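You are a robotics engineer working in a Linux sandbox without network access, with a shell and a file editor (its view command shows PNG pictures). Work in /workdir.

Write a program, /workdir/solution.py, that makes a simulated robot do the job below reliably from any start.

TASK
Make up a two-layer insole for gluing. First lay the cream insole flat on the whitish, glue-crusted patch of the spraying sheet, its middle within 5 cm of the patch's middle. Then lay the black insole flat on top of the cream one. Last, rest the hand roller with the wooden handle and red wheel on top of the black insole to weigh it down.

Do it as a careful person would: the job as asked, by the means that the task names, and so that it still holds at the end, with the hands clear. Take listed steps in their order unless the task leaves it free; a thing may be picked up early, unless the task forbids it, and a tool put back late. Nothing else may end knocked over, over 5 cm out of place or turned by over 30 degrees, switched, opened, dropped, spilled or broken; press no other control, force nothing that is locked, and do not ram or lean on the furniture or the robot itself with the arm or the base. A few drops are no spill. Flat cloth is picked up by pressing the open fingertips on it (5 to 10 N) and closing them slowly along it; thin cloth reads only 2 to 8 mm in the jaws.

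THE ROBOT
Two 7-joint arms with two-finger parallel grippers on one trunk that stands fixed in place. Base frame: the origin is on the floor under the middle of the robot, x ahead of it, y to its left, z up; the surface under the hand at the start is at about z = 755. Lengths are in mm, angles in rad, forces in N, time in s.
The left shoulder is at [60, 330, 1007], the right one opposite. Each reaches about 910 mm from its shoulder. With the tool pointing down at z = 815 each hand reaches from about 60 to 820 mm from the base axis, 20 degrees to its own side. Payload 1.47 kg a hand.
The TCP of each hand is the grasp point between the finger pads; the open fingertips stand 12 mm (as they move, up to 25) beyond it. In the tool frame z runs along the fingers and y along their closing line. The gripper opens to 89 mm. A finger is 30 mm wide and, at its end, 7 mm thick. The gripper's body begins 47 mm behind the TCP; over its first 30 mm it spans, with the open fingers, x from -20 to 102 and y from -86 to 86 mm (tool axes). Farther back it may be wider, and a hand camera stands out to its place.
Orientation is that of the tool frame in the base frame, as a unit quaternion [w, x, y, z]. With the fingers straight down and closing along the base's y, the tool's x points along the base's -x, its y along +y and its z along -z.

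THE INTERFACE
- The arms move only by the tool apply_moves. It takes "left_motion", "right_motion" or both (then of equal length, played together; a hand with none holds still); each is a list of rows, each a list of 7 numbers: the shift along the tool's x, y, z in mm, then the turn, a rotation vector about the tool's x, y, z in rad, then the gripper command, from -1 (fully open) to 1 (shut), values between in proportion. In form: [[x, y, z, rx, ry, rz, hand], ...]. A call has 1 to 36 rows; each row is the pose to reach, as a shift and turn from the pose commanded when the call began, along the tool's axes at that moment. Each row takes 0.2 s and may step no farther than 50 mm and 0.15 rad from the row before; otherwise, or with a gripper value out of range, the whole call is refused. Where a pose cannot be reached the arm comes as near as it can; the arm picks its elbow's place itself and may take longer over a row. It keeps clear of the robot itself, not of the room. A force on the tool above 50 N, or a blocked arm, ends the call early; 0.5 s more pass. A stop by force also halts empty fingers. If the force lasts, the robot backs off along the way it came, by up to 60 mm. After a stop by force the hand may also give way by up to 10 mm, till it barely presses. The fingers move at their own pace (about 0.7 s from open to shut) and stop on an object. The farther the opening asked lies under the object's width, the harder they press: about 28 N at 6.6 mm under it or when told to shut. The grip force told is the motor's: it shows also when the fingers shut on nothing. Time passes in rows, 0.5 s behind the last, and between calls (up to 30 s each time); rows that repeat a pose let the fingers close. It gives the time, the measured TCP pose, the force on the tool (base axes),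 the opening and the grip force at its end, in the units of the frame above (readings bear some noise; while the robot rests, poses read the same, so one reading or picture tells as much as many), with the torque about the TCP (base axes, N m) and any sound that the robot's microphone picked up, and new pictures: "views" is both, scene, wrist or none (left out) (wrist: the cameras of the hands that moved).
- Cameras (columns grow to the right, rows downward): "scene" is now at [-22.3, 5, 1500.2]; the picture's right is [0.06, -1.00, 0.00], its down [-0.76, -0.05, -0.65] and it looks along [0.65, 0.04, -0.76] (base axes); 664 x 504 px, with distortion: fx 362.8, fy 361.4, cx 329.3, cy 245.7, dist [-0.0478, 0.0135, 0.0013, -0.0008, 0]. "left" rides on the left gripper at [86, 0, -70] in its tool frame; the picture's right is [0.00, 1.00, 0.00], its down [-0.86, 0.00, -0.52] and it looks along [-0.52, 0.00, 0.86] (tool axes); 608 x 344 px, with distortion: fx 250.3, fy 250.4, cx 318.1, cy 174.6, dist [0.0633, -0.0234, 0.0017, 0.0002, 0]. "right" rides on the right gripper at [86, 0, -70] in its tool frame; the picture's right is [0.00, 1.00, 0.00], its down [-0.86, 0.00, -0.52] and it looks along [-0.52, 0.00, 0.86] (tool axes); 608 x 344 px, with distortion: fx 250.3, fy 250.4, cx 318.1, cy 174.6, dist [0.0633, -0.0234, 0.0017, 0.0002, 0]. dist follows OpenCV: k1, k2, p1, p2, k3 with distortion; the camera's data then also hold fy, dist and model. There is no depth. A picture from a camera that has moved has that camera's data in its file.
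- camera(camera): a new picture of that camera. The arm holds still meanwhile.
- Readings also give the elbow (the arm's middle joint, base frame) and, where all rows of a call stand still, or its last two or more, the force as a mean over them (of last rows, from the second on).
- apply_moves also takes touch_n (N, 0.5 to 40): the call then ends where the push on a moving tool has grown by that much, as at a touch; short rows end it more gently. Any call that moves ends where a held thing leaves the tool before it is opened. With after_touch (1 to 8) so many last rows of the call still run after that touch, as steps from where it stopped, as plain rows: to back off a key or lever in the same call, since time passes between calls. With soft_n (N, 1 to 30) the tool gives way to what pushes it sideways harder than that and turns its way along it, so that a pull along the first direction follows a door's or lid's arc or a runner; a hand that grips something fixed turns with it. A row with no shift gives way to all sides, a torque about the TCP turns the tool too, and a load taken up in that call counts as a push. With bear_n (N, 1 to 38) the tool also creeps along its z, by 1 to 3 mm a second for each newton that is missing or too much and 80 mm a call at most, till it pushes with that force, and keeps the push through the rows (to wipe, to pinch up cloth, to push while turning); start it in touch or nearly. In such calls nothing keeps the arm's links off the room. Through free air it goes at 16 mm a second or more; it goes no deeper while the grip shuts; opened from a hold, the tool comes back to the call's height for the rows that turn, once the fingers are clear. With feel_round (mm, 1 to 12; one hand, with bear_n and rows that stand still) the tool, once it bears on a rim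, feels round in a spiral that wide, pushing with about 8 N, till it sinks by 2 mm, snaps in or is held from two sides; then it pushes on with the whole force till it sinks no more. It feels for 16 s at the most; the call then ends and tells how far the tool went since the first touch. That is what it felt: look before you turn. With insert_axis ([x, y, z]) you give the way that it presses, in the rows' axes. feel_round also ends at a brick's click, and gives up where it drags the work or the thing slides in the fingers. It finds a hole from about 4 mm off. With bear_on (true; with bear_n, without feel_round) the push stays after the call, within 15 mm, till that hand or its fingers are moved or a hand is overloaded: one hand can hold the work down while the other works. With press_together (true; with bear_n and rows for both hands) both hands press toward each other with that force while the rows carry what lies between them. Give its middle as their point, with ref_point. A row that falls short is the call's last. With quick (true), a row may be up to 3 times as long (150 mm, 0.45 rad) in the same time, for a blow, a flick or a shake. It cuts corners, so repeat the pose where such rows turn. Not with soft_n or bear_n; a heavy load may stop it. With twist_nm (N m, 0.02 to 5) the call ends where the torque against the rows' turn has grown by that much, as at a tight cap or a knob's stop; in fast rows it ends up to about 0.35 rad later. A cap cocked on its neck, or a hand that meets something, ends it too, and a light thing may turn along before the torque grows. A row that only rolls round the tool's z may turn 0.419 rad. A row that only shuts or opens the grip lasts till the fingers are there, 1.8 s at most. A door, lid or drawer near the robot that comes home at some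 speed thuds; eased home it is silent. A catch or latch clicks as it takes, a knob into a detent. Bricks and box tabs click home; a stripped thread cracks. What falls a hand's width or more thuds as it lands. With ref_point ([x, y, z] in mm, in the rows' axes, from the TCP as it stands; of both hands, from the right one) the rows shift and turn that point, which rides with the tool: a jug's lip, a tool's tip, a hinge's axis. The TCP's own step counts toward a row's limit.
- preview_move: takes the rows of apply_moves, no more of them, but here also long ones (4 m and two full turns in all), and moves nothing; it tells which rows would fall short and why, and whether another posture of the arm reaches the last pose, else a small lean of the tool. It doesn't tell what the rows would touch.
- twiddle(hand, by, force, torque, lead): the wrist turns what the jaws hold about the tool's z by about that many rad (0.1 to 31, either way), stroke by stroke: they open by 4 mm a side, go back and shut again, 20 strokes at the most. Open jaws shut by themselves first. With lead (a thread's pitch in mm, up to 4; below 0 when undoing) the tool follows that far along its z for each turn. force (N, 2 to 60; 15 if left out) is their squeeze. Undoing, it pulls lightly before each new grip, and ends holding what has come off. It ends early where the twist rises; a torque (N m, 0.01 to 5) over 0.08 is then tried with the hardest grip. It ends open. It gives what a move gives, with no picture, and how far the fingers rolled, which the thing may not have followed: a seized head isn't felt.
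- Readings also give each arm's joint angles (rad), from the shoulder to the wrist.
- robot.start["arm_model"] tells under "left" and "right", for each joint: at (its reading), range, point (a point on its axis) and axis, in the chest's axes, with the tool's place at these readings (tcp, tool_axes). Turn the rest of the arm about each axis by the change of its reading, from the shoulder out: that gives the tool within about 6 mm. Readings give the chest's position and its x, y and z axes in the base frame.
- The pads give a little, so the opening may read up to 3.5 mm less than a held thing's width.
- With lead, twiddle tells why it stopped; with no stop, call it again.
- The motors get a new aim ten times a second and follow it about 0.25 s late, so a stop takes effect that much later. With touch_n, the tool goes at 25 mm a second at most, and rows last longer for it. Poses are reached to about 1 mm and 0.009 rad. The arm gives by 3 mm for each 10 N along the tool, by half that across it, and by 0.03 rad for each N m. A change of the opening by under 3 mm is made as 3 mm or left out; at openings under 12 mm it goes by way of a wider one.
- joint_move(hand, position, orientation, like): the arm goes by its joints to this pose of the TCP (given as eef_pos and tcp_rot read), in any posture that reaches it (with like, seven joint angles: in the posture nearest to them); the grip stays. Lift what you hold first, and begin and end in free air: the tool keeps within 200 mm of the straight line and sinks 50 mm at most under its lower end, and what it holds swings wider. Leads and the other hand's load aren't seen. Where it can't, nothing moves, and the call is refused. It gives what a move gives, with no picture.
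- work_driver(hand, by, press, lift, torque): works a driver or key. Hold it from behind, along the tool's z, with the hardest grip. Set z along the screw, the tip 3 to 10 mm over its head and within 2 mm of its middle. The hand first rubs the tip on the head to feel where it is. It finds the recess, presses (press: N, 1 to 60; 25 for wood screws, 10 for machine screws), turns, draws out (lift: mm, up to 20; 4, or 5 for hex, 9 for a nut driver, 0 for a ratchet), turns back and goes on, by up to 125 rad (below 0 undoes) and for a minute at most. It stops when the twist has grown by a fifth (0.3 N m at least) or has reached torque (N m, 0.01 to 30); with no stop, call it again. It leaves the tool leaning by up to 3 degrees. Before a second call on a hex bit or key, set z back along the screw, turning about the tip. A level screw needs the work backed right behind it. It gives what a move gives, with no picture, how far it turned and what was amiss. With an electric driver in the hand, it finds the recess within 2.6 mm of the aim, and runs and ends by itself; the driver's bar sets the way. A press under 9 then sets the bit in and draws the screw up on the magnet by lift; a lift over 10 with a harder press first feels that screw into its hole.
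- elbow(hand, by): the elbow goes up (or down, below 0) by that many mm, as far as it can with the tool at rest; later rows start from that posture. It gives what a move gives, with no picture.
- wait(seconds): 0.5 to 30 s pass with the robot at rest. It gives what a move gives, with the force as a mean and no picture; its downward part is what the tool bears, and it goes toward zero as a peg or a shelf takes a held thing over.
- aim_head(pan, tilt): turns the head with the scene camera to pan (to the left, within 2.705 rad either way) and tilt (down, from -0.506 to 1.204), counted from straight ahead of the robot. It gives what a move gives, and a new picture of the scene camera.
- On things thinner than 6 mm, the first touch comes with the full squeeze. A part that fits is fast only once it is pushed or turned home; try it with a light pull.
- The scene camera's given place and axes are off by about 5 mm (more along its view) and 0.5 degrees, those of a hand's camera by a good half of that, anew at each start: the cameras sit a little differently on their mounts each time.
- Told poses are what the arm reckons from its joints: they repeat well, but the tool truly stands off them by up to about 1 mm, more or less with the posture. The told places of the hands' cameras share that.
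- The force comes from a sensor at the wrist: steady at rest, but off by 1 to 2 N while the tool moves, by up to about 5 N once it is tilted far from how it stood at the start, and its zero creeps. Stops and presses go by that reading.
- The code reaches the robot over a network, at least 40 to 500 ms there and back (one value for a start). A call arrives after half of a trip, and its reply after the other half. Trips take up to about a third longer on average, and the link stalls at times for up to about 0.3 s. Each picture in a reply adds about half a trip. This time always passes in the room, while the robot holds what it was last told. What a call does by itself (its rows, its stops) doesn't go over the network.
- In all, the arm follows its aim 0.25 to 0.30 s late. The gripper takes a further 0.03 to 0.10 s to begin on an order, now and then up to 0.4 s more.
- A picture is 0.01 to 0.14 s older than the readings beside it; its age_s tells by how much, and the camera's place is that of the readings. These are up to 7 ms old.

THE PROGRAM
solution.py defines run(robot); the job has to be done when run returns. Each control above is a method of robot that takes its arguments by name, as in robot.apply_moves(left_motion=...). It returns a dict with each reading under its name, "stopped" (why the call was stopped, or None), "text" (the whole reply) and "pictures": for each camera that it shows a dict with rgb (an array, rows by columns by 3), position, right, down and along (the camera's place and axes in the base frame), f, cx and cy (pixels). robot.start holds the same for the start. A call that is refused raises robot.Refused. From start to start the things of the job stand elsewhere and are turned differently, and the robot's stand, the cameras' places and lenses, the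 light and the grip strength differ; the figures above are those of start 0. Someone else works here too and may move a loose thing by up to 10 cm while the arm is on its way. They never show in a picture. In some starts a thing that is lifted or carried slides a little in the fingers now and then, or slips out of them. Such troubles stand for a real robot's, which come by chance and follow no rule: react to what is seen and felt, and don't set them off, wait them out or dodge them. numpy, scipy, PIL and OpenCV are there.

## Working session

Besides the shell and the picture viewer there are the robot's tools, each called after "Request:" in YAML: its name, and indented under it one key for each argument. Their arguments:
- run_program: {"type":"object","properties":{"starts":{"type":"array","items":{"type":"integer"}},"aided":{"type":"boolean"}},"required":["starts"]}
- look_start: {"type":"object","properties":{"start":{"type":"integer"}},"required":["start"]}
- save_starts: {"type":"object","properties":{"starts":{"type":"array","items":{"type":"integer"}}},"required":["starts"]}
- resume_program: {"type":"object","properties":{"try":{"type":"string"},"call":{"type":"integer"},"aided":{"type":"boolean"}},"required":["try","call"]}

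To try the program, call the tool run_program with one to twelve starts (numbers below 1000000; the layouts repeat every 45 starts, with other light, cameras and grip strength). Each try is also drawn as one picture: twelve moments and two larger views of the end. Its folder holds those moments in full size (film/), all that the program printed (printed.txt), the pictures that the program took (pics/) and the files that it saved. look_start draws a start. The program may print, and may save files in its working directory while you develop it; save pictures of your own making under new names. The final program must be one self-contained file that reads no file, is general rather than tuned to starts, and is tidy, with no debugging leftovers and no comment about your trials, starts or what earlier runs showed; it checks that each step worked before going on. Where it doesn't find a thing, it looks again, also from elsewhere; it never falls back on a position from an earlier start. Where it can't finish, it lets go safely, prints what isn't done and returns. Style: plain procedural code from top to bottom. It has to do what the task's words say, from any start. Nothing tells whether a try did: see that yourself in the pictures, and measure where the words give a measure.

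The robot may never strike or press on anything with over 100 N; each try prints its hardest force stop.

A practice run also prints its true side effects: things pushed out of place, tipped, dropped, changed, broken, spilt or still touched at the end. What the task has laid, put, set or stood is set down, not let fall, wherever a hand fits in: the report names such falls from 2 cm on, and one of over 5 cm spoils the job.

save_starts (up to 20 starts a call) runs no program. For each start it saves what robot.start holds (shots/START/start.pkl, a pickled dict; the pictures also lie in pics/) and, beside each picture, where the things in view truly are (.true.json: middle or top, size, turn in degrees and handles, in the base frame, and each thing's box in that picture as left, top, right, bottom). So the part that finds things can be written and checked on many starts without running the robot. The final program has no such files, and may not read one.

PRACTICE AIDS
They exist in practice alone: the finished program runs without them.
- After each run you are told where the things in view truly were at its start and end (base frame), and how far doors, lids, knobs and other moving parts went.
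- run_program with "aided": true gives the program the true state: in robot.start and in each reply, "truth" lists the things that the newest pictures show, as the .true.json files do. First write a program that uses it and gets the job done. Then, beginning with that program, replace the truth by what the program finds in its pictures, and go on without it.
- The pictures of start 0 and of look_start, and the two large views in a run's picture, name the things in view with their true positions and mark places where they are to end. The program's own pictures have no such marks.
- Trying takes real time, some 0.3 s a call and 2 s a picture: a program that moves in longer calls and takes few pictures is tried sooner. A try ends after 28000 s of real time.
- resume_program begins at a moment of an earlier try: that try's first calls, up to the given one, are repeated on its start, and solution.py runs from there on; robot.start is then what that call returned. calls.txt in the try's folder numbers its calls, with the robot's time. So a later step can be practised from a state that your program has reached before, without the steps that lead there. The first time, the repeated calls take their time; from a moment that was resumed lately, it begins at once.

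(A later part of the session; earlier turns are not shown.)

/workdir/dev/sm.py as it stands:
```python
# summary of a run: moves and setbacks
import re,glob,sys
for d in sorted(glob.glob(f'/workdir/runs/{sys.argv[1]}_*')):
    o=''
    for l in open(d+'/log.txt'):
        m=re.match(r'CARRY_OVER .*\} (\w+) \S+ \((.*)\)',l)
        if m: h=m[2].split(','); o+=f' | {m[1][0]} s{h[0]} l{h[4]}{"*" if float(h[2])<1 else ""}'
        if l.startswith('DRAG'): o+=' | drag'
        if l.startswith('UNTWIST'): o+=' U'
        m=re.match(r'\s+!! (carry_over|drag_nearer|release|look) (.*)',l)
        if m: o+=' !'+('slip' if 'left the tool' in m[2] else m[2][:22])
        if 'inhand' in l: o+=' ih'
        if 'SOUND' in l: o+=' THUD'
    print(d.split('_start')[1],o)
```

Request:
run_program:
  starts: [67,72,65,54,60,69,79,0,58,61]
  aided: true

```text
start 67: the program ran to its end; ended at 252 s after 105 calls; force stops 0; side effects: none; picture: runs/013_start67/film.png
truly, at the start (base frame, mm): medium foam insole middle [696.0, 276.0, 755.0], turned -179.0 degrees; spraying sheet top [785.0, 85.0, 755.0], turned -90.0 degrees; large black foam insole middle [646.0, 555.0, 758.0], turned 144.0 degrees; hand roller middle [344.0, 246.0, 763.0], turned 127.0 degrees; spray width knob middle [527.0, 12.0, 765.0], turned to 180.0 degrees (shut 0.0, open 180.0); glue flow knob middle [527.0, -11.0, 765.0], turned to 360.0 degrees (shut 0.0, open 360.0); glue spray gun middle [618.0, -27.0, 771.0], turned 21.0 degrees; spray gun trigger middle [624.0, -26.0, 771.0], turned to -0.0 degrees (shut 0.0, open 16.0); roller wheel middle [299.0, 308.0, 769.0], turned to -0.0 degrees (shut 0.0, open 360.0); crumpled film scrap middle [718.0, -159.0, 755.0]; rubber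 band middle [784.0, -78.0, 756.0], turned -75.0 degrees
truly, at the end (base frame, mm): spraying sheet top [785.0, 85.0, 755.0], turned -90.0 degrees; large black foam insole middle [770.0, 100.0, 759.0], turned 162.0 degrees; hand roller middle [783.0, 89.0, 774.0], turned 160.0 degrees; roller wheel middle [711.0, 116.0, 780.0], turned to 2.6 degrees (shut 0.0, open 360.0); spray gun trigger middle [624.0, -26.0, 771.0], turned to -0.0 degrees (shut 0.0, open 16.0); glue spray gun middle [618.0, -27.0, 771.0], turned 21.0 degrees; rubber band middle [784.0, -78.0, 756.0], turned -75.0 degrees; spray width knob middle [527.0, 12.0, 765.0], turned to 180.0 degrees (shut 0.0, open 180.0); glue flow knob middle [527.0, -11.0, 765.0], turned to 360.0 degrees (shut 0.0, open 360.0); rubber band middle [827.0, -81.0, 756.0], turned -75.0 degrees; crumpled film scrap middle [718.0, -159.0, 755.0]; blue air hose middle [591.0, -549.0, 797.0]; spray can middle [1121.0, 83.0, 835.0], turned -102.0 degrees; dusty bag of rags middle [1085.0, -41.0, 794.0], turned -98.0 degrees; blue crate lid middle [658.0, -395.0, 757.0], turned -90.0 degrees
truly, parts that move: spray width knob turns from 0 (shut) to 180 (open) degrees: 180 at the start, 180 to 180 on the way, 180 at the end; glue flow knob turns from 0 (shut) to 360 (open) degrees: 360 at the start, 360 to 360 on the way, 360 at the end; spray gun trigger turns from 0 (shut) to 16 (open) degrees: -0 at the start, -0 to -0 on the way, -0 at the end; roller wheel turns from 0 (shut) to 360 (open) degrees: -0 at the start, -4.7 to 2.6 on the way, 2.6 at the end
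Done: the cream insole lies on the patch, the black one on it, the roller on top.

start 72: the program ran to its end; ended at 216 s after 105 calls; force stops 0; side effects: none; picture: runs/013_start72/film.png
truly, at the start (base frame, mm): medium foam insole middle [696.0, 276.0, 755.0], turned -179.0 degrees; spraying sheet top [785.0, 85.0, 755.0], turned -90.0 degrees; large black foam insole middle [680.0, 447.0, 758.0], turned -177.0 degrees; hand roller middle [328.0, 248.0, 763.0], turned -171.0 degrees; spray width knob middle [527.0, 12.0, 765.0], turned to 180.0 degrees (shut 0.0, open 180.0); glue flow knob middle [527.0, -11.0, 765.0], turned to 360.0 degrees (shut 0.0, open 360.0); glue spray gun middle [618.0, -28.0, 771.0], turned 21.0 degrees; spray gun trigger middle [624.0, -26.0, 771.0], turned to -0.0 degrees (shut 0.0, open 16.0); crumpled film scrap middle [718.0, -159.0, 755.0]; roller wheel middle [252.0, 237.0, 769.0], turned to -0.0 degrees (shut 0.0, open 360.0); rubber band middle [784.0, -78.0, 756.0], turned -75.0 degrees; rubber band middle [827.0, -81.0, 756.0], turned -75.0 degrees; yellow glue hose middle [769.0, -356.0, 901.0]
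truly, at the end (base frame, mm): medium foam insole middle [771.0, 102.0, 756.0], turned 165.0 degrees; spraying sheet top [785.0, 85.0, 755.0], turned -90.0 degrees; large black foam insole middle [768.0, 102.0, 759.0], turned 166.0 degrees; hand roller middle [784.0, 92.0, 774.0], turned 162.0 degrees; roller wheel middle [710.0, 117.0, 780.0], turned to 0.2 degrees (shut 0.0, open 360.0); spray gun trigger middle [624.0, -26.0, 771.0], turned to -0.0 degrees (shut 0.0, open 16.0); glue spray gun middle [618.0, -28.0, 771.0], turned 21.0 degrees; rubber band middle [784.0, -78.0, 756.0], turned -75.0 degrees; spray width knob middle [527.0, 12.0, 765.0], turned to 180.0 degrees (shut 0.0, open 180.0); glue flow knob middle [527.0, -11.0, 765.0], turned to 360.0 degrees (shut 0.0, open 360.0); rubber band middle [827.0, -81.0, 756.0], turned -75.0 degrees; crumpled film scrap middle [718.0, -159.0, 755.0]; blue air hose middle [591.0, -549.0, 797.0]; spray can button middle [1121.0, 83.0, 924.0], slid to -0.0 (shut 0.0, open 3.0); spray can middle [1121.0, 83.0, 835.0], turned -102.0 degrees; small bottle middle [1122.0, 134.0, 813.0], turned -90.0 degrees
truly, parts that move: spray width knob turns from 0 (shut) to 180 (open) degrees: 180 at the start, 180 to 180 on the way, 180 at the end; glue flow knob turns from 0 (shut) to 360 (open) degrees: 360 at the start, 360 to 360 on the way, 360 at the end; spray gun trigger turns from 0 (shut) to 16 (open) degrees: -0 at the start, -0 to -0 on the way, -0 at the end; roller wheel turns from 0 (shut) to 360 (open) degrees: -0 at the start, -2.4 to 0.2 on the way, 0.2 at the end; spray can button slides from 0 (shut) to 3 (open) mm: -0 at the start, -0 to -0 on the way, -0 at the end
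Done: the cream insole lies on the patch, the black one on it, the roller on top.

start 65: the program ran to its end; ended at 292 s after 147 calls; force stops 0; side effects: none; picture: runs/013_start65/film.png
truly, at the start (base frame, mm): medium foam insole middle [696.0, 326.0, 755.0], turned -179.0 degrees; spraying sheet top [785.0, 135.0, 755.0], turned -90.0 degrees; large black foam insole middle [640.0, 526.0, 758.0], turned -64.0 degrees; hand roller middle [271.0, 228.0, 763.0], turned 83.0 degrees; glue flow knob middle [527.0, 39.0, 765.0], turned to 360.0 degrees (shut 0.0, open 360.0); spray width knob middle [527.0, 62.0, 765.0], turned to 180.0 degrees (shut 0.0, open 180.0); glue spray gun middle [618.0, 22.0, 771.0], turned 21.0 degrees; spray gun trigger middle [624.0, 24.0, 771.0], turned to -0.0 degrees (shut 0.0, open 16.0); roller wheel middle [282.0, 305.0, 769.0], turned to -0.0 degrees (shut 0.0, open 360.0); crumpled film scrap middle [718.0, -109.0, 755.0]; rubber band middle [784.0, -28.0, 756.0], turned -75.0 degrees
truly, at the end (base frame, mm): medium foam insole middle [776.0, 148.0, 756.0], turned 166.0 degrees; spraying sheet top [785.0, 135.0, 755.0], turned -90.0 degrees; large black foam insole middle [776.0, 152.0, 759.0], turned 166.0 degrees; hand roller middle [796.0, 143.0, 774.0], turned 164.0 degrees; roller wheel middle [721.0, 165.0, 780.0], turned to 2.7 degrees (shut 0.0, open 360.0); spray gun trigger middle [624.0, 24.0, 771.0], turned to -0.0 degrees (shut 0.0, open 16.0); glue spray gun middle [618.0, 22.0, 771.0], turned 21.0 degrees; rubber band middle [784.0, -28.0, 756.0], turned -75.0 degrees; rubber band middle [827.0, -31.0, 756.0], turned -75.0 degrees; spray width knob middle [527.0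, 62.0, 765.0], turned to 180.0 degrees (shut 0.0, open 180.0); glue flow knob middle [527.0, 39.0, 765.0], turned to 360.0 degrees (shut 0.0, open 360.0); crumpled film scrap middle [718.0, -109.0, 755.0]; blue air hose middle [591.0, -499.0, 797.0]; lid middle [1122.0, 184.0, 866.0], turned -90.0 degrees; spray can middle [1121.0, 133.0, 835.0], turned -102.0 degrees; small bottle middle [1122.0, 184.0, 813.0], turned -90.0 degrees
truly, parts that move: glue flow knob turns from 0 (shut) to 360 (open) degrees: 360 at the start, 360 to 360 on the way, 360 at the end; spray width knob turns from 0 (shut) to 180 (open) degrees: 180 at the start, 180 to 180 on the way, 180 at the end; spray gun trigger turns from 0 (shut) to 16 (open) degrees: -0 at the start, -0 to -0 on the way, -0 at the end; roller wheel turns from 0 (shut) to 360 (open) degrees: -0 at the start, -1.7 to 4.4 on the way, 2.7 at the end; extractor fan blades turns from 0 (shut) to 360 (open) degrees: 0 at the start, 0 to 0 on the way, 0 at the end
Setback with the black insole: stopped in row 24 (left hand): the held thing left the tool; the commanded pose is now the measured one
Setback with the roller: the fingers hold nothing
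Done: the cream insole lies on the patch, the black one on it, the roller on top.

start 54: the program ran to its end; ended at 312 s after 144 calls; force stops 0; side effects: none; picture: runs/013_start54/film.png
truly, at the start (base frame, mm): medium foam insole middle [746.0, 226.0, 755.0], turned -179.0 degrees; spraying sheet top [835.0, 35.0, 755.0], turned -90.0 degrees; large black foam insole middle [831.0, 375.0, 758.0], turned -140.0 degrees; hand roller middle [397.0, 34.0, 763.0], turned -121.0 degrees; roller wheel middle [356.0, -32.0, 769.0], turned to -0.0 degrees (shut 0.0, open 360.0); glue flow knob middle [577.0, -61.0, 765.0], turned to 360.0 degrees (shut 0.0, open 360.0); spray width knob middle [577.0, -38.0, 765.0], turned to 180.0 degrees (shut 0.0, open 180.0); glue spray gun middle [668.0, -77.0, 771.0], turned 21.0 degrees; spray gun trigger middle [674.0, -76.0, 771.0], turned to -0.0 degrees (shut 0.0, open 16.0); crumpled film scrap middle [768.0, -209.0, 755.0]
truly, at the end (base frame, mm): medium foam insole middle [821.0, 53.0, 756.0], turned 163.0 degrees; spraying sheet top [835.0, 35.0, 755.0], turned -90.0 degrees; large black foam insole middle [820.0, 54.0, 759.0], turned 164.0 degrees; hand roller middle [834.0, 48.0, 774.0], turned 162.0 degrees; roller wheel middle [761.0, 73.0, 780.0], turned to -8.2 degrees (shut 0.0, open 360.0); spray gun trigger middle [674.0, -76.0, 771.0], turned to -0.0 degrees (shut 0.0, open 16.0); glue spray gun middle [668.0, -77.0, 771.0], turned 21.0 degrees; rubber band middle [834.0, -128.0, 756.0], turned -75.0 degrees; spray width knob middle [577.0, -38.0, 765.0], turned to 180.0 degrees (shut 0.0, open 180.0); rubber band middle [877.0, -131.0, 756.0], turned -75.0 degrees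; glue flow knob middle [577.0, -61.0, 765.0], turned to 360.0 degrees (shut 0.0, open 360.0); crumpled film scrap middle [768.0, -209.0, 755.0]; spray can middle [1171.0, 33.0, 835.0], turned -102.0 degrees; dusty bag of rags middle [1135.0, -91.0, 794.0], turned -98.0 degrees; blue air hose middle [641.0, -599.0, 797.0]
truly, parts that move: roller wheel turns from 0 (shut) to 360 (open) degrees: -0 at the start, -9.9 to 1.6 on the way, -8.2 at the end; glue flow knob turns from 0 (shut) to 360 (open) degrees: 360 at the start, 360 to 360 on the way, 360 at the end; spray width knob turns from 0 (shut) to 180 (open) degrees: 180 at the start, 180 to 180 on the way, 180 at the end; spray gun trigger turns from 0 (shut) to 16 (open) degrees: -0 at the start, -0 to -0 on the way, -0 at the end
Setback with the black insole: stopped in row 20 (left hand): the held thing left the tool; the commanded pose is now the measured one
Setback with the roller: stopped in row 26 (left hand): the held thing left the tool; the commanded pose is now the measured one
Done: the cream insole lies on the patch, the black one on it, the roller on top.

start 60: the program ran to its end; ended at 198 s after 85 calls; force stops 0; side effects: none; picture: runs/013_start60/film.png
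truly, at the start (base frame, mm): medium foam insole middle [696.0, 276.0, 755.0], turned -179.0 degrees; spraying sheet top [785.0, 85.0, 755.0], turned -90.0 degrees; large black foam insole middle [636.0, 515.0, 758.0], turned 4.0 degrees; hand roller middle [353.0, 185.0, 763.0], turned 167.0 degrees; spray width knob middle [527.0, 12.0, 765.0], turned to 180.0 degrees (shut 0.0, open 180.0); glue flow knob middle [527.0, -11.0, 765.0], turned to 360.0 degrees (shut 0.0, open 360.0); glue spray gun middle [618.0, -27.0, 771.0], turned 21.0 degrees; spray gun trigger middle [624.0, -26.0, 771.0], turned to -0.0 degrees (shut 0.0, open 16.0); roller wheel middle [278.0, 203.0, 769.0], turned to -0.0 degrees (shut 0.0, open 360.0); crumpled film scrap middle [718.0, -159.0, 755.0]; rubber band middle [784.0, -78.0, 756.0], turned -75.0 degrees
truly, at the end (base frame, mm): spraying sheet top [785.0, 85.0, 755.0], turned -90.0 degrees; large black foam insole middle [768.0, 96.0, 759.0], turned 164.0 degrees; hand roller middle [783.0, 85.0, 774.0], turned 162.0 degrees; roller wheel middle [710.0, 110.0, 780.0], turned to -1.3 degrees (shut 0.0, open 360.0); spray gun trigger middle [624.0, -26.0, 771.0], turned to -0.0 degrees (shut 0.0, open 16.0); glue spray gun middle [618.0, -27.0, 771.0], turned 21.0 degrees; rubber band middle [784.0, -78.0, 756.0], turned -75.0 degrees; spray width knob middle [527.0, 12.0, 765.0], turned to 180.0 degrees (shut 0.0, open 180.0); glue flow knob middle [527.0, -11.0, 765.0], turned to 360.0 degrees (shut 0.0, open 360.0); rubber band middle [827.0, -81.0, 756.0], turned -75.0 degrees; crumpled film scrap middle [718.0, -159.0, 755.0]; blue air hose middle [591.0, -549.0, 797.0]; spray can button middle [1121.0, 83.0, 924.0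], slid to -0.0 (shut 0.0, open 3.0); spray can middle [1121.0, 83.0, 835.0], turned -102.0 degrees; dusty bag of rags middle [1085.0, -41.0, 794.0], turned -98.0 degrees; blue crate lid middle [658.0, -395.0, 757.0], turned -90.0 degrees
truly, parts that move: spray width knob turns from 0 (shut) to 180 (open) degrees: 180 at the start, 180 to 180 on the way, 180 at the end; glue flow knob turns from 0 (shut) to 360 (open) degrees: 360 at the start, 360 to 360 on the way, 360 at the end; spray gun trigger turns from 0 (shut) to 16 (open) degrees: -0 at the start, -0 to -0 on the way, -0 at the end; roller wheel turns from 0 (shut) to 360 (open) degrees: -0 at the start, -1.4 to -0 on the way, -1.3 at the end; spray can button slides from 0 (shut) to 3 (open) mm: -0 at the start, -0 to -0 on the way, -0 at the end
Done: the cream insole lies on the patch, the black one on it, the roller on top.

start 69: the program ran to its end; ended at 211 s after 91 calls; force stops 0; side effects: none; picture: runs/013_start69/film.png
truly, at the start (base frame, mm): medium foam insole middle [696.0, 276.0, 755.0], turned -179.0 degrees; spraying sheet top [785.0, 85.0, 755.0], turned -90.0 degrees; large black foam insole middle [768.0, 537.0, 758.0], turned 125.0 degrees; hand roller middle [377.0, 217.0, 763.0], turned 148.0 degrees; glue flow knob middle [527.0, -11.0, 765.0], turned to 360.0 degrees (shut 0.0, open 360.0); spray width knob middle [527.0, 12.0, 765.0], turned to 180.0 degrees (shut 0.0, open 180.0); glue spray gun middle [618.0, -27.0, 771.0], turned 21.0 degrees; spray gun trigger middle [624.0, -26.0, 771.0], turned to -0.0 degrees (shut 0.0, open 16.0); crumpled film scrap middle [718.0, -159.0, 755.0]; rubber band middle [784.0, -78.0, 756.0],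 turned -75.0 degrees; roller wheel middle [312.0, 258.0, 769.0], turned to -0.0 degrees (shut 0.0, open 360.0); rubber band middle [827.0, -81.0, 756.0], turned -75.0 degrees; yellow glue hose middle [769.0, -356.0, 901.0]
truly, at the end (base frame, mm): medium foam insole middle [774.0, 101.0, 756.0], turned 163.0 degrees; spraying sheet top [785.0, 85.0, 755.0], turned -90.0 degrees; large black foam insole middle [773.0, 102.0, 759.0], turned 163.0 degrees; hand roller middle [788.0, 94.0, 774.0], turned 160.0 degrees; roller wheel middle [715.0, 121.0, 780.0], turned to 3.1 degrees (shut 0.0, open 360.0); spray gun trigger middle [624.0, -26.0, 771.0], turned to -0.0 degrees (shut 0.0, open 16.0); glue spray gun middle [618.0, -27.0, 771.0], turned 21.0 degrees; rubber band middle [784.0, -78.0, 756.0], turned -75.0 degrees; spray width knob middle [527.0, 12.0, 765.0], turned to 180.0 degrees (shut 0.0, open 180.0); glue flow knob middle [527.0, -11.0, 765.0], turned to 360.0 degrees (shut 0.0, open 360.0); rubber band middle [827.0, -81.0, 756.0], turned -75.0 degrees; crumpled film scrap middle [718.0, -159.0, 755.0]; blue air hose middle [591.0, -549.0, 797.0]; spray can middle [1121.0, 83.0, 835.0], turned -102.0 degrees; small bottle middle [1122.0, 134.0, 813.0], turned -90.0 degrees; dusty bag of rags middle [1085.0, -41.0, 794.0], turned -98.0 degrees
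truly, parts that move: glue flow knob turns from 0 (shut) to 360 (open) degrees: 360 at the start, 360 to 360 on the way, 360 at the end; spray width knob turns from 0 (shut) to 180 (open) degrees: 180 at the start, 180 to 180 on the way, 180 at the end; spray gun trigger turns from 0 (shut) to 16 (open) degrees: -0 at the start, -0 to -0 on the way, -0 at the end; roller wheel turns from 0 (shut) to 360 (open) degrees: -0 at the start, -0.3 to 3.1 on the way, 3.1 at the end; extractor fan blades turns from 0 (shut) to 360 (open) degrees: 0 at the start, 0 to 0 on the way, 0 at the end
Done: the cream insole lies on the patch, the black one on it, the roller on top.

start 79: the program ran to its end; ended at 186 s after 83 calls; force stops 0; side effects: none; picture: runs/013_start79/film.png
truly, at the start (base frame, mm): medium foam insole middle [696.0, 276.0, 755.0], turned -179.0 degrees; spraying sheet top [785.0, 85.0, 755.0], turned -90.0 degrees; large black foam insole middle [680.0, 624.0, 758.0], turned -141.0 degrees; hand roller middle [336.0, 95.0, 763.0], turned 153.0 degrees; spray width knob middle [527.0, 12.0, 765.0], turned to 180.0 degrees (shut 0.0, open 180.0); glue flow knob middle [527.0, -11.0, 765.0], turned to 360.0 degrees (shut 0.0, open 360.0); glue spray gun middle [618.0, -28.0, 771.0], turned 21.0 degrees; spray gun trigger middle [624.0, -26.0, 771.0], turned to -0.0 degrees (shut 0.0, open 16.0); roller wheel middle [267.0, 131.0, 769.0], turned to -0.0 degrees (shut 0.0, open 360.0); crumpled film scrap middle [718.0, -159.0, 755.0]; rubber band middle [784.0, -78.0, 756.0], turned -75.0 degrees
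truly, at the end (base frame, mm): medium foam insole middle [772.0, 100.0, 756.0], turned 164.0 degrees; spraying sheet top [785.0, 85.0, 755.0], turned -90.0 degrees; large black foam insole middle [770.0, 101.0, 759.0], turned 163.0 degrees; hand roller middle [784.0, 92.0, 774.0], turned 161.0 degrees; roller wheel middle [712.0, 118.0, 780.0], turned to -0.7 degrees (shut 0.0, open 360.0); spray gun trigger middle [624.0, -26.0, 771.0], turned to -0.0 degrees (shut 0.0, open 16.0); glue spray gun middle [618.0, -28.0, 771.0], turned 21.0 degrees; rubber band middle [784.0, -78.0, 756.0], turned -75.0 degrees; spray width knob middle [527.0, 12.0, 765.0], turned to 180.0 degrees (shut 0.0, open 180.0); glue flow knob middle [527.0, -11.0, 765.0], turned to 360.0 degrees (shut 0.0, open 360.0); rubber band middle [827.0, -81.0, 756.0], turned -75.0 degrees; crumpled film scrap middle [718.0, -159.0, 755.0]; blue air hose middle [591.0, -549.0, 797.0]; spray can button middle [1121.0, 83.0, 924.0], slid to -0.0 (shut 0.0, open 3.0); spray can middle [1121.0, 83.0, 835.0], turned -102.0 degrees; small bottle middle [1122.0, 134.0, 813.0], turned -90.0 degrees
truly, parts that move: spray width knob turns from 0 (shut) to 180 (open) degrees: 180 at the start, 180 to 180 on the way, 180 at the end; glue flow knob turns from 0 (shut) to 360 (open) degrees: 360 at the start, 360 to 360 on the way, 360 at the end; spray gun trigger turns from 0 (shut) to 16 (open) degrees: -0 at the start, -0 to -0 on the way, -0 at the end; roller wheel turns from 0 (shut) to 360 (open) degrees: -0 at the start, -1 to -0 on the way, -0.7 at the end; spray can button slides from 0 (shut) to 3 (open) mm: -0 at the start, -0 to -0 on the way, -0 at the end
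Done: the cream insole lies on the patch, the black one on it, the roller on top.

start 0: the program ran to its end; ended at 335 s after 144 calls; force stops 0; side effects: none; picture: runs/013_start0/film.png
truly, at the start (base frame, mm): medium foam insole middle [696.0, 276.0, 755.0], turned -179.0 degrees; spraying sheet top [785.0, 85.0, 755.0], turned -90.0 degrees; large black foam insole middle [714.0, 439.0, 758.0], turned 90.0 degrees; hand roller middle [401.0, 247.0, 763.0], turned -145.0 degrees; glue spray gun middle [618.0, -28.0, 771.0], turned 21.0 degrees; glue flow knob middle [527.0, -11.0, 765.0], turned to 360.0 degrees (shut 0.0, open 360.0); spray width knob middle [527.0, 12.0, 765.0], turned to 180.0 degrees (shut 0.0, open 180.0); spray gun trigger middle [624.0, -26.0, 771.0], turned to -0.0 degrees (shut 0.0, open 16.0); roller wheel middle [337.0, 203.0, 769.0], turned to -0.0 degrees (shut 0.0, open 360.0); crumpled film scrap middle [718.0, -159.0, 755.0]; rubber band middle [784.0, -78.0, 756.0], turned -75.0 degrees; rubber band middle [827.0, -81.0, 756.0], turned -75.0 degrees; yellow glue hose middle [769.0, -356.0, 901.0]
truly, at the end (base frame, mm): medium foam insole middle [773.0, 100.0, 756.0], turned 163.0 degrees; spraying sheet top [785.0, 85.0, 755.0], turned -90.0 degrees; large black foam insole middle [773.0, 104.0, 759.0], turned 164.0 degrees; hand roller middle [786.0, 95.0, 774.0], turned 161.0 degrees; roller wheel middle [713.0, 120.0, 780.0], turned to -1.7 degrees (shut 0.0, open 360.0); spray gun trigger middle [624.0, -26.0, 771.0], turned to -0.0 degrees (shut 0.0, open 16.0); glue spray gun middle [618.0, -28.0, 771.0], turned 21.0 degrees; rubber band middle [784.0, -78.0, 756.0], turned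 -75.0 degrees; spray width knob middle [527.0, 12.0, 765.0], turned to 180.0 degrees (shut 0.0, open 180.0); glue flow knob middle [527.0, -11.0, 765.0], turned to 360.0 degrees (shut 0.0, open 360.0); rubber band middle [827.0, -81.0, 756.0], turned -75.0 degrees; crumpled film scrap middle [718.0, -159.0, 755.0]; blue air hose middle [591.0, -549.0, 797.0]; lid middle [1122.0, 134.0, 866.0], turned -90.0 degrees; spray can middle [1121.0, 83.0, 835.0], turned -102.0 degrees; small bottle middle [1122.0, 134.0, 813.0], turned -90.0 degrees
truly, parts that move: glue flow knob turns from 0 (shut) to 360 (open) degrees: 360 at the start, 360 to 360 on the way, 360 at the end; spray width knob turns from 0 (shut) to 180 (open) degrees: 180 at the start, 180 to 180 on the way, 180 at the end; spray gun trigger turns from 0 (shut) to 16 (open) degrees: -0 at the start, -0 to -0 on the way, -0 at the end; roller wheel turns from 0 (shut) to 360 (open) degrees: -0 at the start, -1.9 to -0 on the way, -1.7 at the end
Setback with the black insole: stopped in row 22 (left hand): the held thing left the tool; the commanded pose is now the measured one
Setback with the roller: stopped in row 10 (left hand): the held thing left the tool; the commanded pose is now the measured one
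Done: the cream insole lies on the patch, the black one on it, the roller on top.

start 58: the program ran to its end; ended at 345 s after 180 calls; force stops 0; side effects: none; picture: runs/013_start58/film.png
truly, at the start (base frame, mm): medium foam insole middle [746.0, 226.0, 755.0], turned -179.0 degrees; spraying sheet top [835.0, 35.0, 755.0], turned -90.0 degrees; large black foam insole middle [749.0, 512.0, 758.0], turned 78.0 degrees; hand roller middle [410.0, -6.0, 763.0], turned 49.0 degrees; roller wheel middle [461.0, 52.0, 769.0], turned to -0.0 degrees (shut 0.0, open 360.0); spray width knob middle [577.0, -39.0, 765.0], turned to 180.0 degrees (shut 0.0, open 180.0); glue flow knob middle [577.0, -61.0, 765.0], turned to 360.0 degrees (shut 0.0, open 360.0); glue spray gun middle [668.0, -78.0, 771.0], turned 21.0 degrees; spray gun trigger middle [674.0, -76.0, 771.0], turned to -0.0 degrees (shut 0.0, open 16.0)
truly, at the end (base frame, mm): medium foam insole middle [821.0, 54.0, 756.0], turned 162.0 degrees; spraying sheet top [835.0, 35.0, 755.0], turned -90.0 degrees; large black foam insole middle [819.0, 55.0, 759.0], turned 162.0 degrees; hand roller middle [834.0, 48.0, 774.0], turned 161.0 degrees; roller wheel middle [761.0, 74.0, 780.0], turned to -187.1 degrees (shut 0.0, open 360.0); spray gun trigger middle [674.0, -76.0, 771.0], turned to -0.0 degrees (shut 0.0, open 16.0); glue spray gun middle [668.0, -78.0, 771.0], turned 21.0 degrees; rubber band middle [834.0, -128.0, 756.0], turned -75.0 degrees; spray width knob middle [577.0, -39.0, 765.0], turned to 180.0 degrees (shut 0.0, open 180.0); glue flow knob middle [577.0, -61.0, 765.0], turned to 360.0 degrees (shut 0.0, open 360.0); rubber band middle [877.0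, -131.0, 756.0], turned -75.0 degrees; crumpled film scrap middle [768.0, -209.0, 755.0]; spray can middle [1171.0, 33.0, 835.0], turned -102.0 degrees; blue air hose middle [641.0, -599.0, 797.0]; dusty bag of rags middle [1135.0, -91.0, 794.0], turned -98.0 degrees
truly, parts that move: roller wheel turns from 0 (shut) to 360 (open) degrees: -0 at the start, -190.4 to -0 on the way, -187.1 at the end; spray width knob turns from 0 (shut) to 180 (open) degrees: 180 at the start, 180 to 180 on the way, 180 at the end; glue flow knob turns from 0 (shut) to 360 (open) degrees: 360 at the start, 360 to 360 on the way, 360 at the end; spray gun trigger turns from 0 (shut) to 16 (open) degrees: -0 at the start, -0 to -0 on the way, -0 at the end
Setback with the roller: it is not where it was seen
Setback with the roller: the hand fell short of its pose
Could not rise: the hand fell short of its pose
Setback with the roller: stopped in row 7 (left hand): the held thing left the tool; the commanded pose is now the measured one
Done: the cream insole lies on the patch, the black one on it, the roller on top.

start 61: the program ran to its end; ended at 916 s after 408 calls; force stops 0; side effects: none; picture: runs/013_start61/film.png
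truly, at the start (base frame, mm): medium foam insole middle [696.0, 276.0, 755.0], turned -179.0 degrees; spraying sheet top [785.0, 85.0, 755.0], turned -90.0 degrees; large black foam insole middle [831.0, 453.0, 758.0], turned -72.0 degrees; hand roller middle [368.0, 160.0, 763.0], turned 26.0 degrees; glue flow knob middle [527.0, -11.0, 765.0], turned to 360.0 degrees (shut 0.0, open 360.0); spray width knob middle [527.0, 12.0, 765.0], turned to 180.0 degrees (shut 0.0, open 180.0); glue spray gun middle [618.0, -28.0, 771.0], turned 21.0 degrees; spray gun trigger middle [624.0, -26.0, 771.0], turned to -0.0 degrees (shut 0.0, open 16.0); roller wheel middle [438.0, 193.0, 769.0], turned to -0.0 degrees (shut 0.0, open 360.0); crumpled film scrap middle [718.0, -159.0, 755.0]; rubber band middle [784.0, -78.0, 756.0], turned -75.0 degrees; rubber band middle [827.0, -81.0, 756.0], turned -75.0 degrees; yellow glue hose middle [769.0, -356.0, 901.0]
truly, at the end (base frame, mm): medium foam insole middle [776.0, 98.0, 756.0], turned 164.0 degrees; spraying sheet top [785.0, 85.0, 755.0], turned -90.0 degrees; large black foam insole middle [762.0, 441.0, 758.0], turned -70.0 degrees; hand roller middle [368.0, 160.0, 763.0], turned 26.0 degrees; blue air hose middle [591.0, -549.0, 797.0]; roller wheel middle [438.0, 193.0, 769.0], turned to -0.0 degrees (shut 0.0, open 360.0); blue crate lid middle [658.0, -395.0, 757.0], turned -90.0 degrees; woven sack of foam blanks middle [708.0, -391.0, 824.0], turned -89.0 degrees
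truly, parts that move: glue flow knob turns from 0 (shut) to 360 (open) degrees: 360 at the start, 360 to 360 on the way, 360 at the end; spray width knob turns from 0 (shut) to 180 (open) degrees: 180 at the start, 180 to 180 on the way, 180 at the end; spray gun trigger turns from 0 (shut) to 16 (open) degrees: -0 at the start, -0 to -0 on the way, -0 at the end; roller wheel turns from 0 (shut) to 360 (open) degrees: -0 at the start, -0 to -0 on the way, -0 at the end
Setback with the black insole: nothing was felt under the hand
Setback with the black insole: nothing was felt under the hand
Setback with the black insole: nothing was felt under the hand
Setback with the black insole: nothing was felt under the hand
Setback with the black insole: nothing was felt under the hand
Setback with the black insole: nothing was felt under the hand
Setback with the black insole: nothing was felt under the hand
Setback with the black insole: nothing was felt under the hand
Setback with the black insole: nothing was felt under the hand
Setback with the black insole: nothing was felt under the hand
Setback with the black insole: nothing was felt under the hand
Setback with the black insole: nothing was felt under the hand
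Setback with the black insole: nothing was felt under the hand
Setback with the black insole: nothing was felt under the hand
Setback with the black insole: nothing was felt under the hand
Setback with the black insole: nothing was felt under the hand
Setback with the black insole: nothing was felt under the hand
Setback with the black insole: nothing was felt under the hand
Setback with the black insole: nothing was felt under the hand
Setback with the black insole: nothing was felt under the hand
Setback with the black insole: nothing was felt under the hand
Setback with the black insole: nothing was felt under the hand
Setback with the black insole: nothing was felt under the hand
Setback with the black insole: nothing was felt under the hand
Setback with the black insole: nothing was felt under the hand
Setback with the black insole: nothing was felt under the hand
Setback with the black insole: nothing was felt under the hand
Setback with the black insole: nothing was felt under the hand
Not done: the black insole is not in its place.
Not done: the roller is not in its place.
```

```bash
cd /workdir/dev; python sm.py 013 | cut -c1-330; cat > cl.sh <<'E'
#!/bin/bash
# cl.sh RUN FROM TO [things to hide]
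awk -v a=$2 -v b=$3 '{ if (match($0,/#[0-9]+/)) c=substr($0,RSTART+1,RLENGTH-1)+0; if (c>=a && c<=b) print }' /workdir/runs/$1/log.txt | sed -E "s/\| (${4:-none}) [^|]*//g; s/ F\[[^]]*\]//; s/\{.*\}//; s/apply //; s/stopped in row ([0-9]+) \(left hand\): /STOP\1 /; s/the force on the tool changed.*/force/; s/([0-9]\.[0-9]{2})[0-9]/\1/g" | cut -c1-${5:-170}
E
chmod +x cl.sh; ./cl.sh 013_start61 38 66 'cream|roller'
```

```text
0  U | b s-43.0 l0.35 ih | c s-40.0 l0.50 ih | b s-43.0 l0.50 !slip | b s-43.0 l0.62 ih | r s72.0 l0.20 !slip | r s72.0 l0.20
54  U | b s-43.0 l0.74 ih | c s-40.0 l0.85 ih | b s-43.0 l0.85 !slip | b s-43.0 l0.74 ih | r s72.0 l0.20 !slip | r s72.0 l0.35
58  U | c s-40.0 l0.85 ih | b s-43.0 l0.00 ih | b s-43.0 l0.85 ih | r s72.0 l0.20 !it is not where it was | r s61.0 l0.00 | r s72.0 l0.35 !the hand fell short of !the hand fell short of U | r s72.0 l0.35 !slip | r s72.0 l0.50
60  U | c s-40.0 l0.50 ih | b s-43.0 l0.50 ih | r s61.0 l0.00
61  U | c s-40.0 l0.50 ih | drag | b s-43.0 l0.50 !nothing was felt under | b s-43.0 l0.50 !nothing was felt under | b s-43.0 l0.50 !nothing was felt under | b s-43.0 l0.50 !nothing was felt under | b s-43.0 l0.50 !nothing was felt under | b s-43.0 l0.50 !nothing was felt under | b s-43.0 l0.50 !nothing was felt under | b s-43.0
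65  U | c s-40.0 l0.50 ih | b s-43.0 l0.50 !slip | b s-43.0 l0.62 ih | r s10.0 l-0.20 | r s72.0 l0.35 !the fingers hold nothi U | r s72.0 l0.20
67  U | c s-40.0 l0.50 ih | b s-43.0 l0.50 ih | r s50.0 l-0.20 | r s72.0 l0.35
69  U | c s-40.0 l0.50 ih | drag | b s-43.0 l0.50 ih | r s61.0 l0.00
72  U | c s-40.0 l0.50 ih | b s-43.0 l0.50 ih | r s50.0 l-0.20 | r s72.0 l0.35
79  U | c s-40.0 l0.50 ih | b s-43.0 l0.50 ih | r s61.0 l0.00
    #38 PIC  | black [831.0, 453.0, 758.0] -1.26 t0 [757.0, 760.0] 
   confirm cream -> (777.1,96.6,2.85) err (1.1,-1.4,-1.0) q0.95 s1.00
OPEN_STEP 
DRAG_NEARER   black
    #39 n23 t106 [844.1, 453.8, 853.9] gap 25.2 0.2N j[-0.17, 0.89, 0.01, 1.42, -0.04, 0.01, 0.03]  
    #40 n4 t108 [844.6, 454.0, 799.6] gap 25.2 0.2N j[-0.14, 1.01, -0.01, 1.38, -0.03, -0.06, 0.05]  
    #41 PIC  | black [831.0, 453.0, 758.0] -1.26 t0 [757.0, 760.0] 
   confirm black -> (832.0,453.8,5.02) err (1.0,0.8,-0.1) q0.99 s0.55
    #42 n16 t111 [843.0, 454.4, 788.2] gap 25.2 0.0N j[-0.16, 1.03, 0.00, 1.38, -0.04, -0.07, 0.03] STOP8 force
   touch_down  -> 760.06  
    #43 n21 t116 [745.8, 438.1, 787.8] gap 25.2 0.4N j[-0.14, 0.78, -0.02, 1.90, -0.03, -0.36, 0.04]  
    #44 n4 t118 [745.0, 438.2, 851.9] gap 25.2 0.2N j[-0.14, 0.61, -0.01, 1.94, -0.03, -0.21, 0.04]  
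LOOK  (752.1,439.4,823.7,0.16,0.79,0.00) 300
    #45 n10 t121 [684.7, 429.0, 950.0] gap 88.8 0.1N j[-0.19, 0.25, 0.03, 1.99, -0.01, 0.34, 0.01]  
    #46 PIC  | black [762.0, 441.0, 758.0] -1.22 t0 [757.0, 760.0] 
   detect black -> (762.4,441.4,5.06) err (0.4,0.4,-0.2) 
OPEN_STEP 
CARRY_OVER   black (777.1,96.6,2.85) (-43.0,3.30,2.98,67.0,0.50)
    #47 n25 t128 [748.6, 490.4, 912.5] gap 88.8 0.2N j[0.03, 1.19, -0.43, 0.45, -0.09, 1.56, 1.61]  
    #48 n4 t130 [750.7, 488.6, 845.7] gap 82.0 0.1N j[0.09, 1.15, -0.43, 0.72, -0.10, 1.34, 1.68]  
    #49 PIC  | black [762.0, 441.0, 758.0] -1.22 t0 [757.0, 760.0] 
   confirm black -> (762.5,442.3,5.06) err (0.5,1.3,-0.1) q0.99 s0.63
    #50 n3 t132 [749.5, 489.4, 804.7] gap 82.0 0.1N j[0.09, 1.19, -0.42, 0.77, -0.09, 1.27, 1.71]  
    #51 PIC  | black [762.0, 441.0, 758.0] -1.22 t0 [757.0, 760.0] 
   confirm black -> (762.4,442.2,5.06) err (0.4,1.2,-0.1) q0.99 s0.54
    #52 n3 t134 [748.8, 489.6, 790.6] gap 82.0 0.0N j[0.14, 1.11, -0.44, 0.98, -0.11, 1.08, 1.76]  
    #53 n15 t137 [748.6, 489.0, 780.9] gap 82.0 0.4N j[0.14, 1.12, -0.44, 1.00, -0.11, 1.05, 1.77] STOP7 force
   touch_down  -> 760.62  
    #54 n4 t138 [749.3, 489.7, 787.8] gap 82.0 0.1N j[0.01, 1.38, -0.41, 0.42, -0.08, 1.45, 1.67]  
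    #55 n14 t140 [747.8, 488.5, 786.2] gap 82.0 0.0N j[0.03, 1.36, -0.41, 0.48, -0.08, 1.42, 1.68]  
  !! touch_down nothing was felt under the hand
  !! stand_fingers nothing was felt under the hand
  !! carry_over nothing was felt under the hand
LET_GO 
RELEASE  (747.8,482.5,765.9,1.76,0.50,0.06) 89.00
    #56 n4 t142 [747.2, 489.9, 784.6] gap 88.8 0.1N j[0.03, 1.34, -0.41, 0.52, -0.08, 1.40, 1.68]  
    #57 n4 t144 [746.9, 490.2, 842.7] gap 88.8 0.0N j[0.09, 1.14, -0.43, 0.75, -0.10, 1.33, 1.68]  
LOOK  (748.2,483.2,824.5,1.76,0.50,0.01) 300
    #58 n25 t150 [685.3, 470.2, 951.6] gap 88.8 0.0N j[-0.25, 0.28, 0.04, 1.94, -0.01, 0.39, 0.00]  
    #59 PIC  | black [762.0, 441.0, 758.0] -1.22 t0 [757.0, 760.0] 
   detect black -> (762.3,441.8,5.06) err (0.3,0.8,-0.2) 
OPEN_STEP 
CARRY_OVER   black (777.1,96.6,2.85) (-43.0,3.30,2.98,67.0,0.50)
    #60 n23 t156 [749.5, 489.4, 913.2] gap 88.8 0.1N j[0.04, 1.17, -0.42, 0.48, -0.11, 1.54, 1.62]  
    #61 n4 t158 [749.2, 489.4, 845.9] gap 82.0 0.0N j[0.08, 1.14, -0.41, 0.73, -0.12, 1.34, 1.68]  
    #62 PIC  | black [762.0, 441.0, 758.0] -1.22 t0 [757.0, 760.0] 
   confirm black -> (762.5,442.8,5.06) err (0.5,1.8,-0.1) q0.99 s0.62
    #63 n3 t161 [750.6, 490.8, 804.7] gap 82.0 0.0N j[0.08, 1.19, -0.41, 0.75, -0.11, 1.27, 1.70]  
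    #64 PIC  | black [762.0, 441.0, 758.0] -1.22 t0 [757.0, 760.0] 
   confirm black -> (762.1,442.4,5.06) err (0.1,1.4,-0.1) q0.99 s0.53
    #65 n3 t163 [747.2, 489.2, 789.5] gap 82.0 0.1N j[0.14, 1.10, -0.43, 1.0, -0.13, 1.07, 1.77]  
    #66 n15 t165 [748.8, 489.9, 780.5] gap 82.0 0.1N j[0.13, 1.13, -0.43, 0.97, -0.13, 1.07, 1.77] STOP7 force
   touch_down  -> 760.21  
```

```bash
cd /workdir/dev; grep -n -E '!! ' ../runs/013_start58/log.txt | cut -c1-80; ./cl.sh 013_start58 100 150 'cream|black' | grep -vE 'touch_down|confirm|OPEN_STEP' | awk 'NR>3' | head -75
```

```text
158:  !! carry_over it is not where it was seen
228:  !! carry_over the hand fell short of its pose
235:  !! release the hand fell short of its pose
268:  !! carry_over stopped in row 7 (left hand): the held thing left the tool; 
    #103 n2 t203 [431.1, -24.9, 771.5] gap 81.6 0.0N j[0.06, 0.55, 0.71, 2.09, -0.65, 0.65, -0.62]  
   stand_fingers  -> (431.9,-24.6,749.9,4.43,0.00,-0.00)  
    #104 n2 t204 [431.5, -24.6, 768.7] gap 81.6 0.1N j[0.05, 0.6, 0.74, 2.03, -0.59, 0.73, -0.68]  
    #105 PIC  | roller [411.0, -84.0, 764.0] 1.29 t0 [750.0, 777.0]
    #106 n12 t208 [431.7, -24.4, 775.4] gap 58.2 27.4N j[0.04, 0.58, 0.74, 2.03, -0.58, 0.74, -0.68]  
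   carry_height  -> 777.00  
    #107 n3 t209 [431.6, -24.3, 798.3] gap 58.2 26.8N j[0.02, 0.53, 0.78, 2.03, -0.53, 0.78, -0.71]  
    #108 n35 t217 [414.5, 224.7, 799.4] gap 58.2 26.9N j[-0.31, -0.00, 0.60, 2.60, 0.00, 0.54, -0.06]  
    #109 n3 t218 [397.8, 208.0, 797.8] gap 58.2 27.2N j[-0.28, -0.04, 0.63, 2.64, 0.04, 0.52, -0.03]  
SET_DOWN  roller (455.0,187.3,2.79) (61.0,0.00,3.14,61.0,0.00)
    #110 n2 t219 [397.7, 208.0, 798.0] gap 58.2 26.9N j[-0.28, -0.04, 0.63, 2.64, 0.05, 0.52, -0.04]  
    #111 n18 t222 [397.5, 208.6, 775.2] gap 58.2 26.3N j[-0.28, 0.05, 0.62, 2.64, -0.08, 0.45, 0.06] STOP14 force
RELEASE  (397.6,208.0,753.7,5.94,0.00,0.00) 77
    #112 n10 t225 [397.2, 207.6, 770.5] gap 77.1 0.2N j[-0.28, 0.07, 0.61, 2.65, -0.09, 0.42, 0.06]  
    #113 n4 t227 [397.7, 207.8, 841.9] gap 77.1 0.1N j[-0.25, -0.19, 0.60, 2.61, 0.17, 0.69, -0.13]  
LOOK  (455.0,187.3,2.79) 300
    #114 n11 t230 [410.8, 203.0, 954.9] gap 89.0 0.1N j[-0.04, -0.66, 0.41, 2.77, 0.45, 0.58, -0.32]  
    #115 PIC  | roller [457.0, 187.0, 763.0] 2.81 t0 [750.0, 777.0]
CARRY_OVER   roller (833.8,46.5,2.77) (72.0,0.00,3.14,61.0,0.35)
    #116 n4 t231 [401.4, 208.7, 912.1] gap 89.0 0.1N j[-0.06, -0.56, 0.45, 2.80, 0.43, 0.54, -0.29]  
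    #117 n4 t233 [400.1, 208.3, 844.1] gap 81.9 0.0N j[-0.03, -0.33, 0.49, 2.88, 0.49, 0.22, -0.32]  
    #118 PIC  | roller [457.0, 187.0, 763.0] 2.81 t0 [750.0, 777.0]
    #119 n3 t234 [397.4, 209.4, 804.0] gap 81.9 0.0N j[0.00, -0.14, 0.48, 2.90, 0.53, 0.01, -0.35]  
    #120 PIC  | roller [457.0, 187.0, 763.0] 2.81 t0 [750.0, 777.0]
    #121 n3 t236 [399.0, 210.8, 788.2] gap 81.9 0.0N j[0.3, -0.03, 0.23, 2.82, 1.08, 0.0, -0.87]  
    #122 n15 t238 [397.6, 210.9, 772.0] gap 81.9 0.3N j[0.31, 0.07, 0.25, 2.70, 1.66, -0.04, -1.41] STOP11 force
    #123 n4 t241 [397.1, 208.3, 788.3] gap 81.9 0.0N j[-0.54, 0.26, 1.23, 2.61, 1.80, -0.42, -1.59]  
    #124 n15 t243 [397.1, 208.4, 772.0] gap 81.9 0.1N j[-0.42, 0.28, 1.11, 2.68, 1.54, -0.42, -1.32] STOP10 force
    #125 n2 t244 [397.0, 208.2, 776.2] gap 81.9 0.1N j[-0.43, 0.27, 1.12, 2.67, 1.60, -0.41, -1.37]  
   stand_fingers  -> (389.0,212.5,749.8,5.96,0.35,-0.00)  
    #126 n2 t245 [397.6, 210.0, 773.3] gap 81.9 0.0N j[-0.49, 0.23, 1.13, 2.68, 1.60, -0.31, -1.4]  
    #127 PIC  | roller [457.0, 187.0, 763.0] 2.81 t0 [750.0, 777.0]
    #128 n12 t249 [395.1, 210.7, 778.4] gap 58.2 27.5N j[-0.56, 0.21, 1.19, 2.66, 1.72, -0.29, -1.52]  
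   carry_height  -> 777.00  
    #129 n3 t251 [395.6, 210.6, 803.0] gap 58.2 27.5N j[-0.85, 0.28, 1.47, 2.57, 2.00, -0.40, -1.85]  
    #130 n4 t252 [421.2, 221.1, 801.6] gap 58.2 27.8N j[-0.83, 0.39, 1.39, 2.51, 1.94, -0.46, -1.95]  
    #131 n26 t256 [682.7, 106.1, 802.3] gap 58.2 27.5N j[0.16, 1.4, 1.17, 0.48, 1.91, -1.20, -2.89]  
  !! carry_over the hand fell short of its pose
LET_GO 
    #132 n19 t259 [683.9, 106.1, 783.7] gap 58.2 27.2N j[0.11, 1.39, 1.14, 0.61, 1.91, -1.14, -2.81] STOP12 force
RELEASE  (677.8,108.5,758.3,-0.38,0.36,0.00) 89.00
    #133 n14 t263 [684.7, 105.7, 775.4] gap 89.0 0.1N j[0.15, 1.46, 1.27, 0.49, 1.79, -1.19, -2.87]  
    #134 n4 t264 [685.9, 106.2, 796.8] gap 89.0 0.0N j[0.17, 1.45, 1.36, 0.44, 1.72, -1.23, -2.89]  
  !! release the hand fell short of its pose
LOOK  (676.9,109.8,779.8,-0.38,0.36,-0.00) 300
UNTWIST 
    #135 n11 t267 [591.2, 328.8, 1051.7] gap 89.0 0.0N j[-0.74, 0.92, 1.62, 1.24, 2.10, -1.45, -2.93]  
    #136 joint n0 t272 [591.8, 330.7, 1050.6] gap 89.0 0.1N j[-0.00, -0.18, 0.00, 2.21, 0.00, 0.57, -0.00]  
    #137 n14 t275 [617.5, 129.8, 951.4] gap 89.0 0.1N j[0.17, 0.13, 0.17, 2.14, -0.07, 0.34, 0.06]  
    #138 PIC  | roller [745.0, 83.0, 773.0] 2.78 t3 [755.0, 791.0]
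   detect roller -> (748.3,84.1,2.78) err (3.3,1.1,0.1) 
CARRY_OVER   roller (833.8,46.5,2.77) (72.0,0.00,3.14,61.0,0.35)
    #139 n7 t278 [690.0, 107.5, 911.6] gap 89.0 0.0N j[0.19, 0.49, 0.16, 1.66, -0.10, 0.64, 0.03]  
    #140 n4 t279 [688.9, 105.6, 844.9] gap 81.9 0.1N j[0.21, 0.59, 0.14, 1.71, -0.12, 0.49, 0.05]  
    #141 PIC  | roller [745.0, 83.0, 773.0] 2.78 t3 [755.0, 791.0]
    #142 n3 t281 [684.4, 108.4, 804.1] gap 81.9 0.1N j[0.23, 0.64, 0.11, 1.75, -0.14, 0.39, 0.08]  
    #143 PIC  | roller [745.0, 83.0, 773.0] 2.78 t3 [755.0, 791.0]
    #144 n3 t282 [684.3, 110.3, 786.9] gap 81.9 0.0N j[0.15, 0.68, 0.19, 1.75, -0.08, 0.36, 0.01]  
    #145 n14 t284 [684.6, 109.4, 776.9] gap 81.9 0.8N j[0.16, 0.70, 0.18, 1.75, -0.09, 0.33, 0.01] STOP8 force
    #146 n4 t286 [683.8, 106.9, 788.2] gap 81.9 0.1N j[0.32, 0.67, 0.03, 1.74, -0.20, 0.38, 0.14]  
    #147 n15 t288 [683.3, 107.8, 776.7] gap 81.9 0.3N j[0.32, 0.69, 0.02, 1.75, -0.20, 0.33, 0.15] STOP8 force
    #148 n2 t289 [683.3, 107.5, 781.0] gap 81.9 0.1N j[0.32, 0.68, 0.01, 1.75, -0.20, 0.34, 0.15]  
   stand_fingers  -> (675.5,111.5,754.5,5.93,0.35,0.00)  
    #149 n2 t290 [683.5, 108.7, 777.8] gap 81.9 0.1N j[0.24, 0.69, 0.09, 1.75, -0.15, 0.35, 0.08]  
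    #150 PIC  | roller [745.0, 83.0, 773.0] 2.78 t3 [755.0, 791.0]
```

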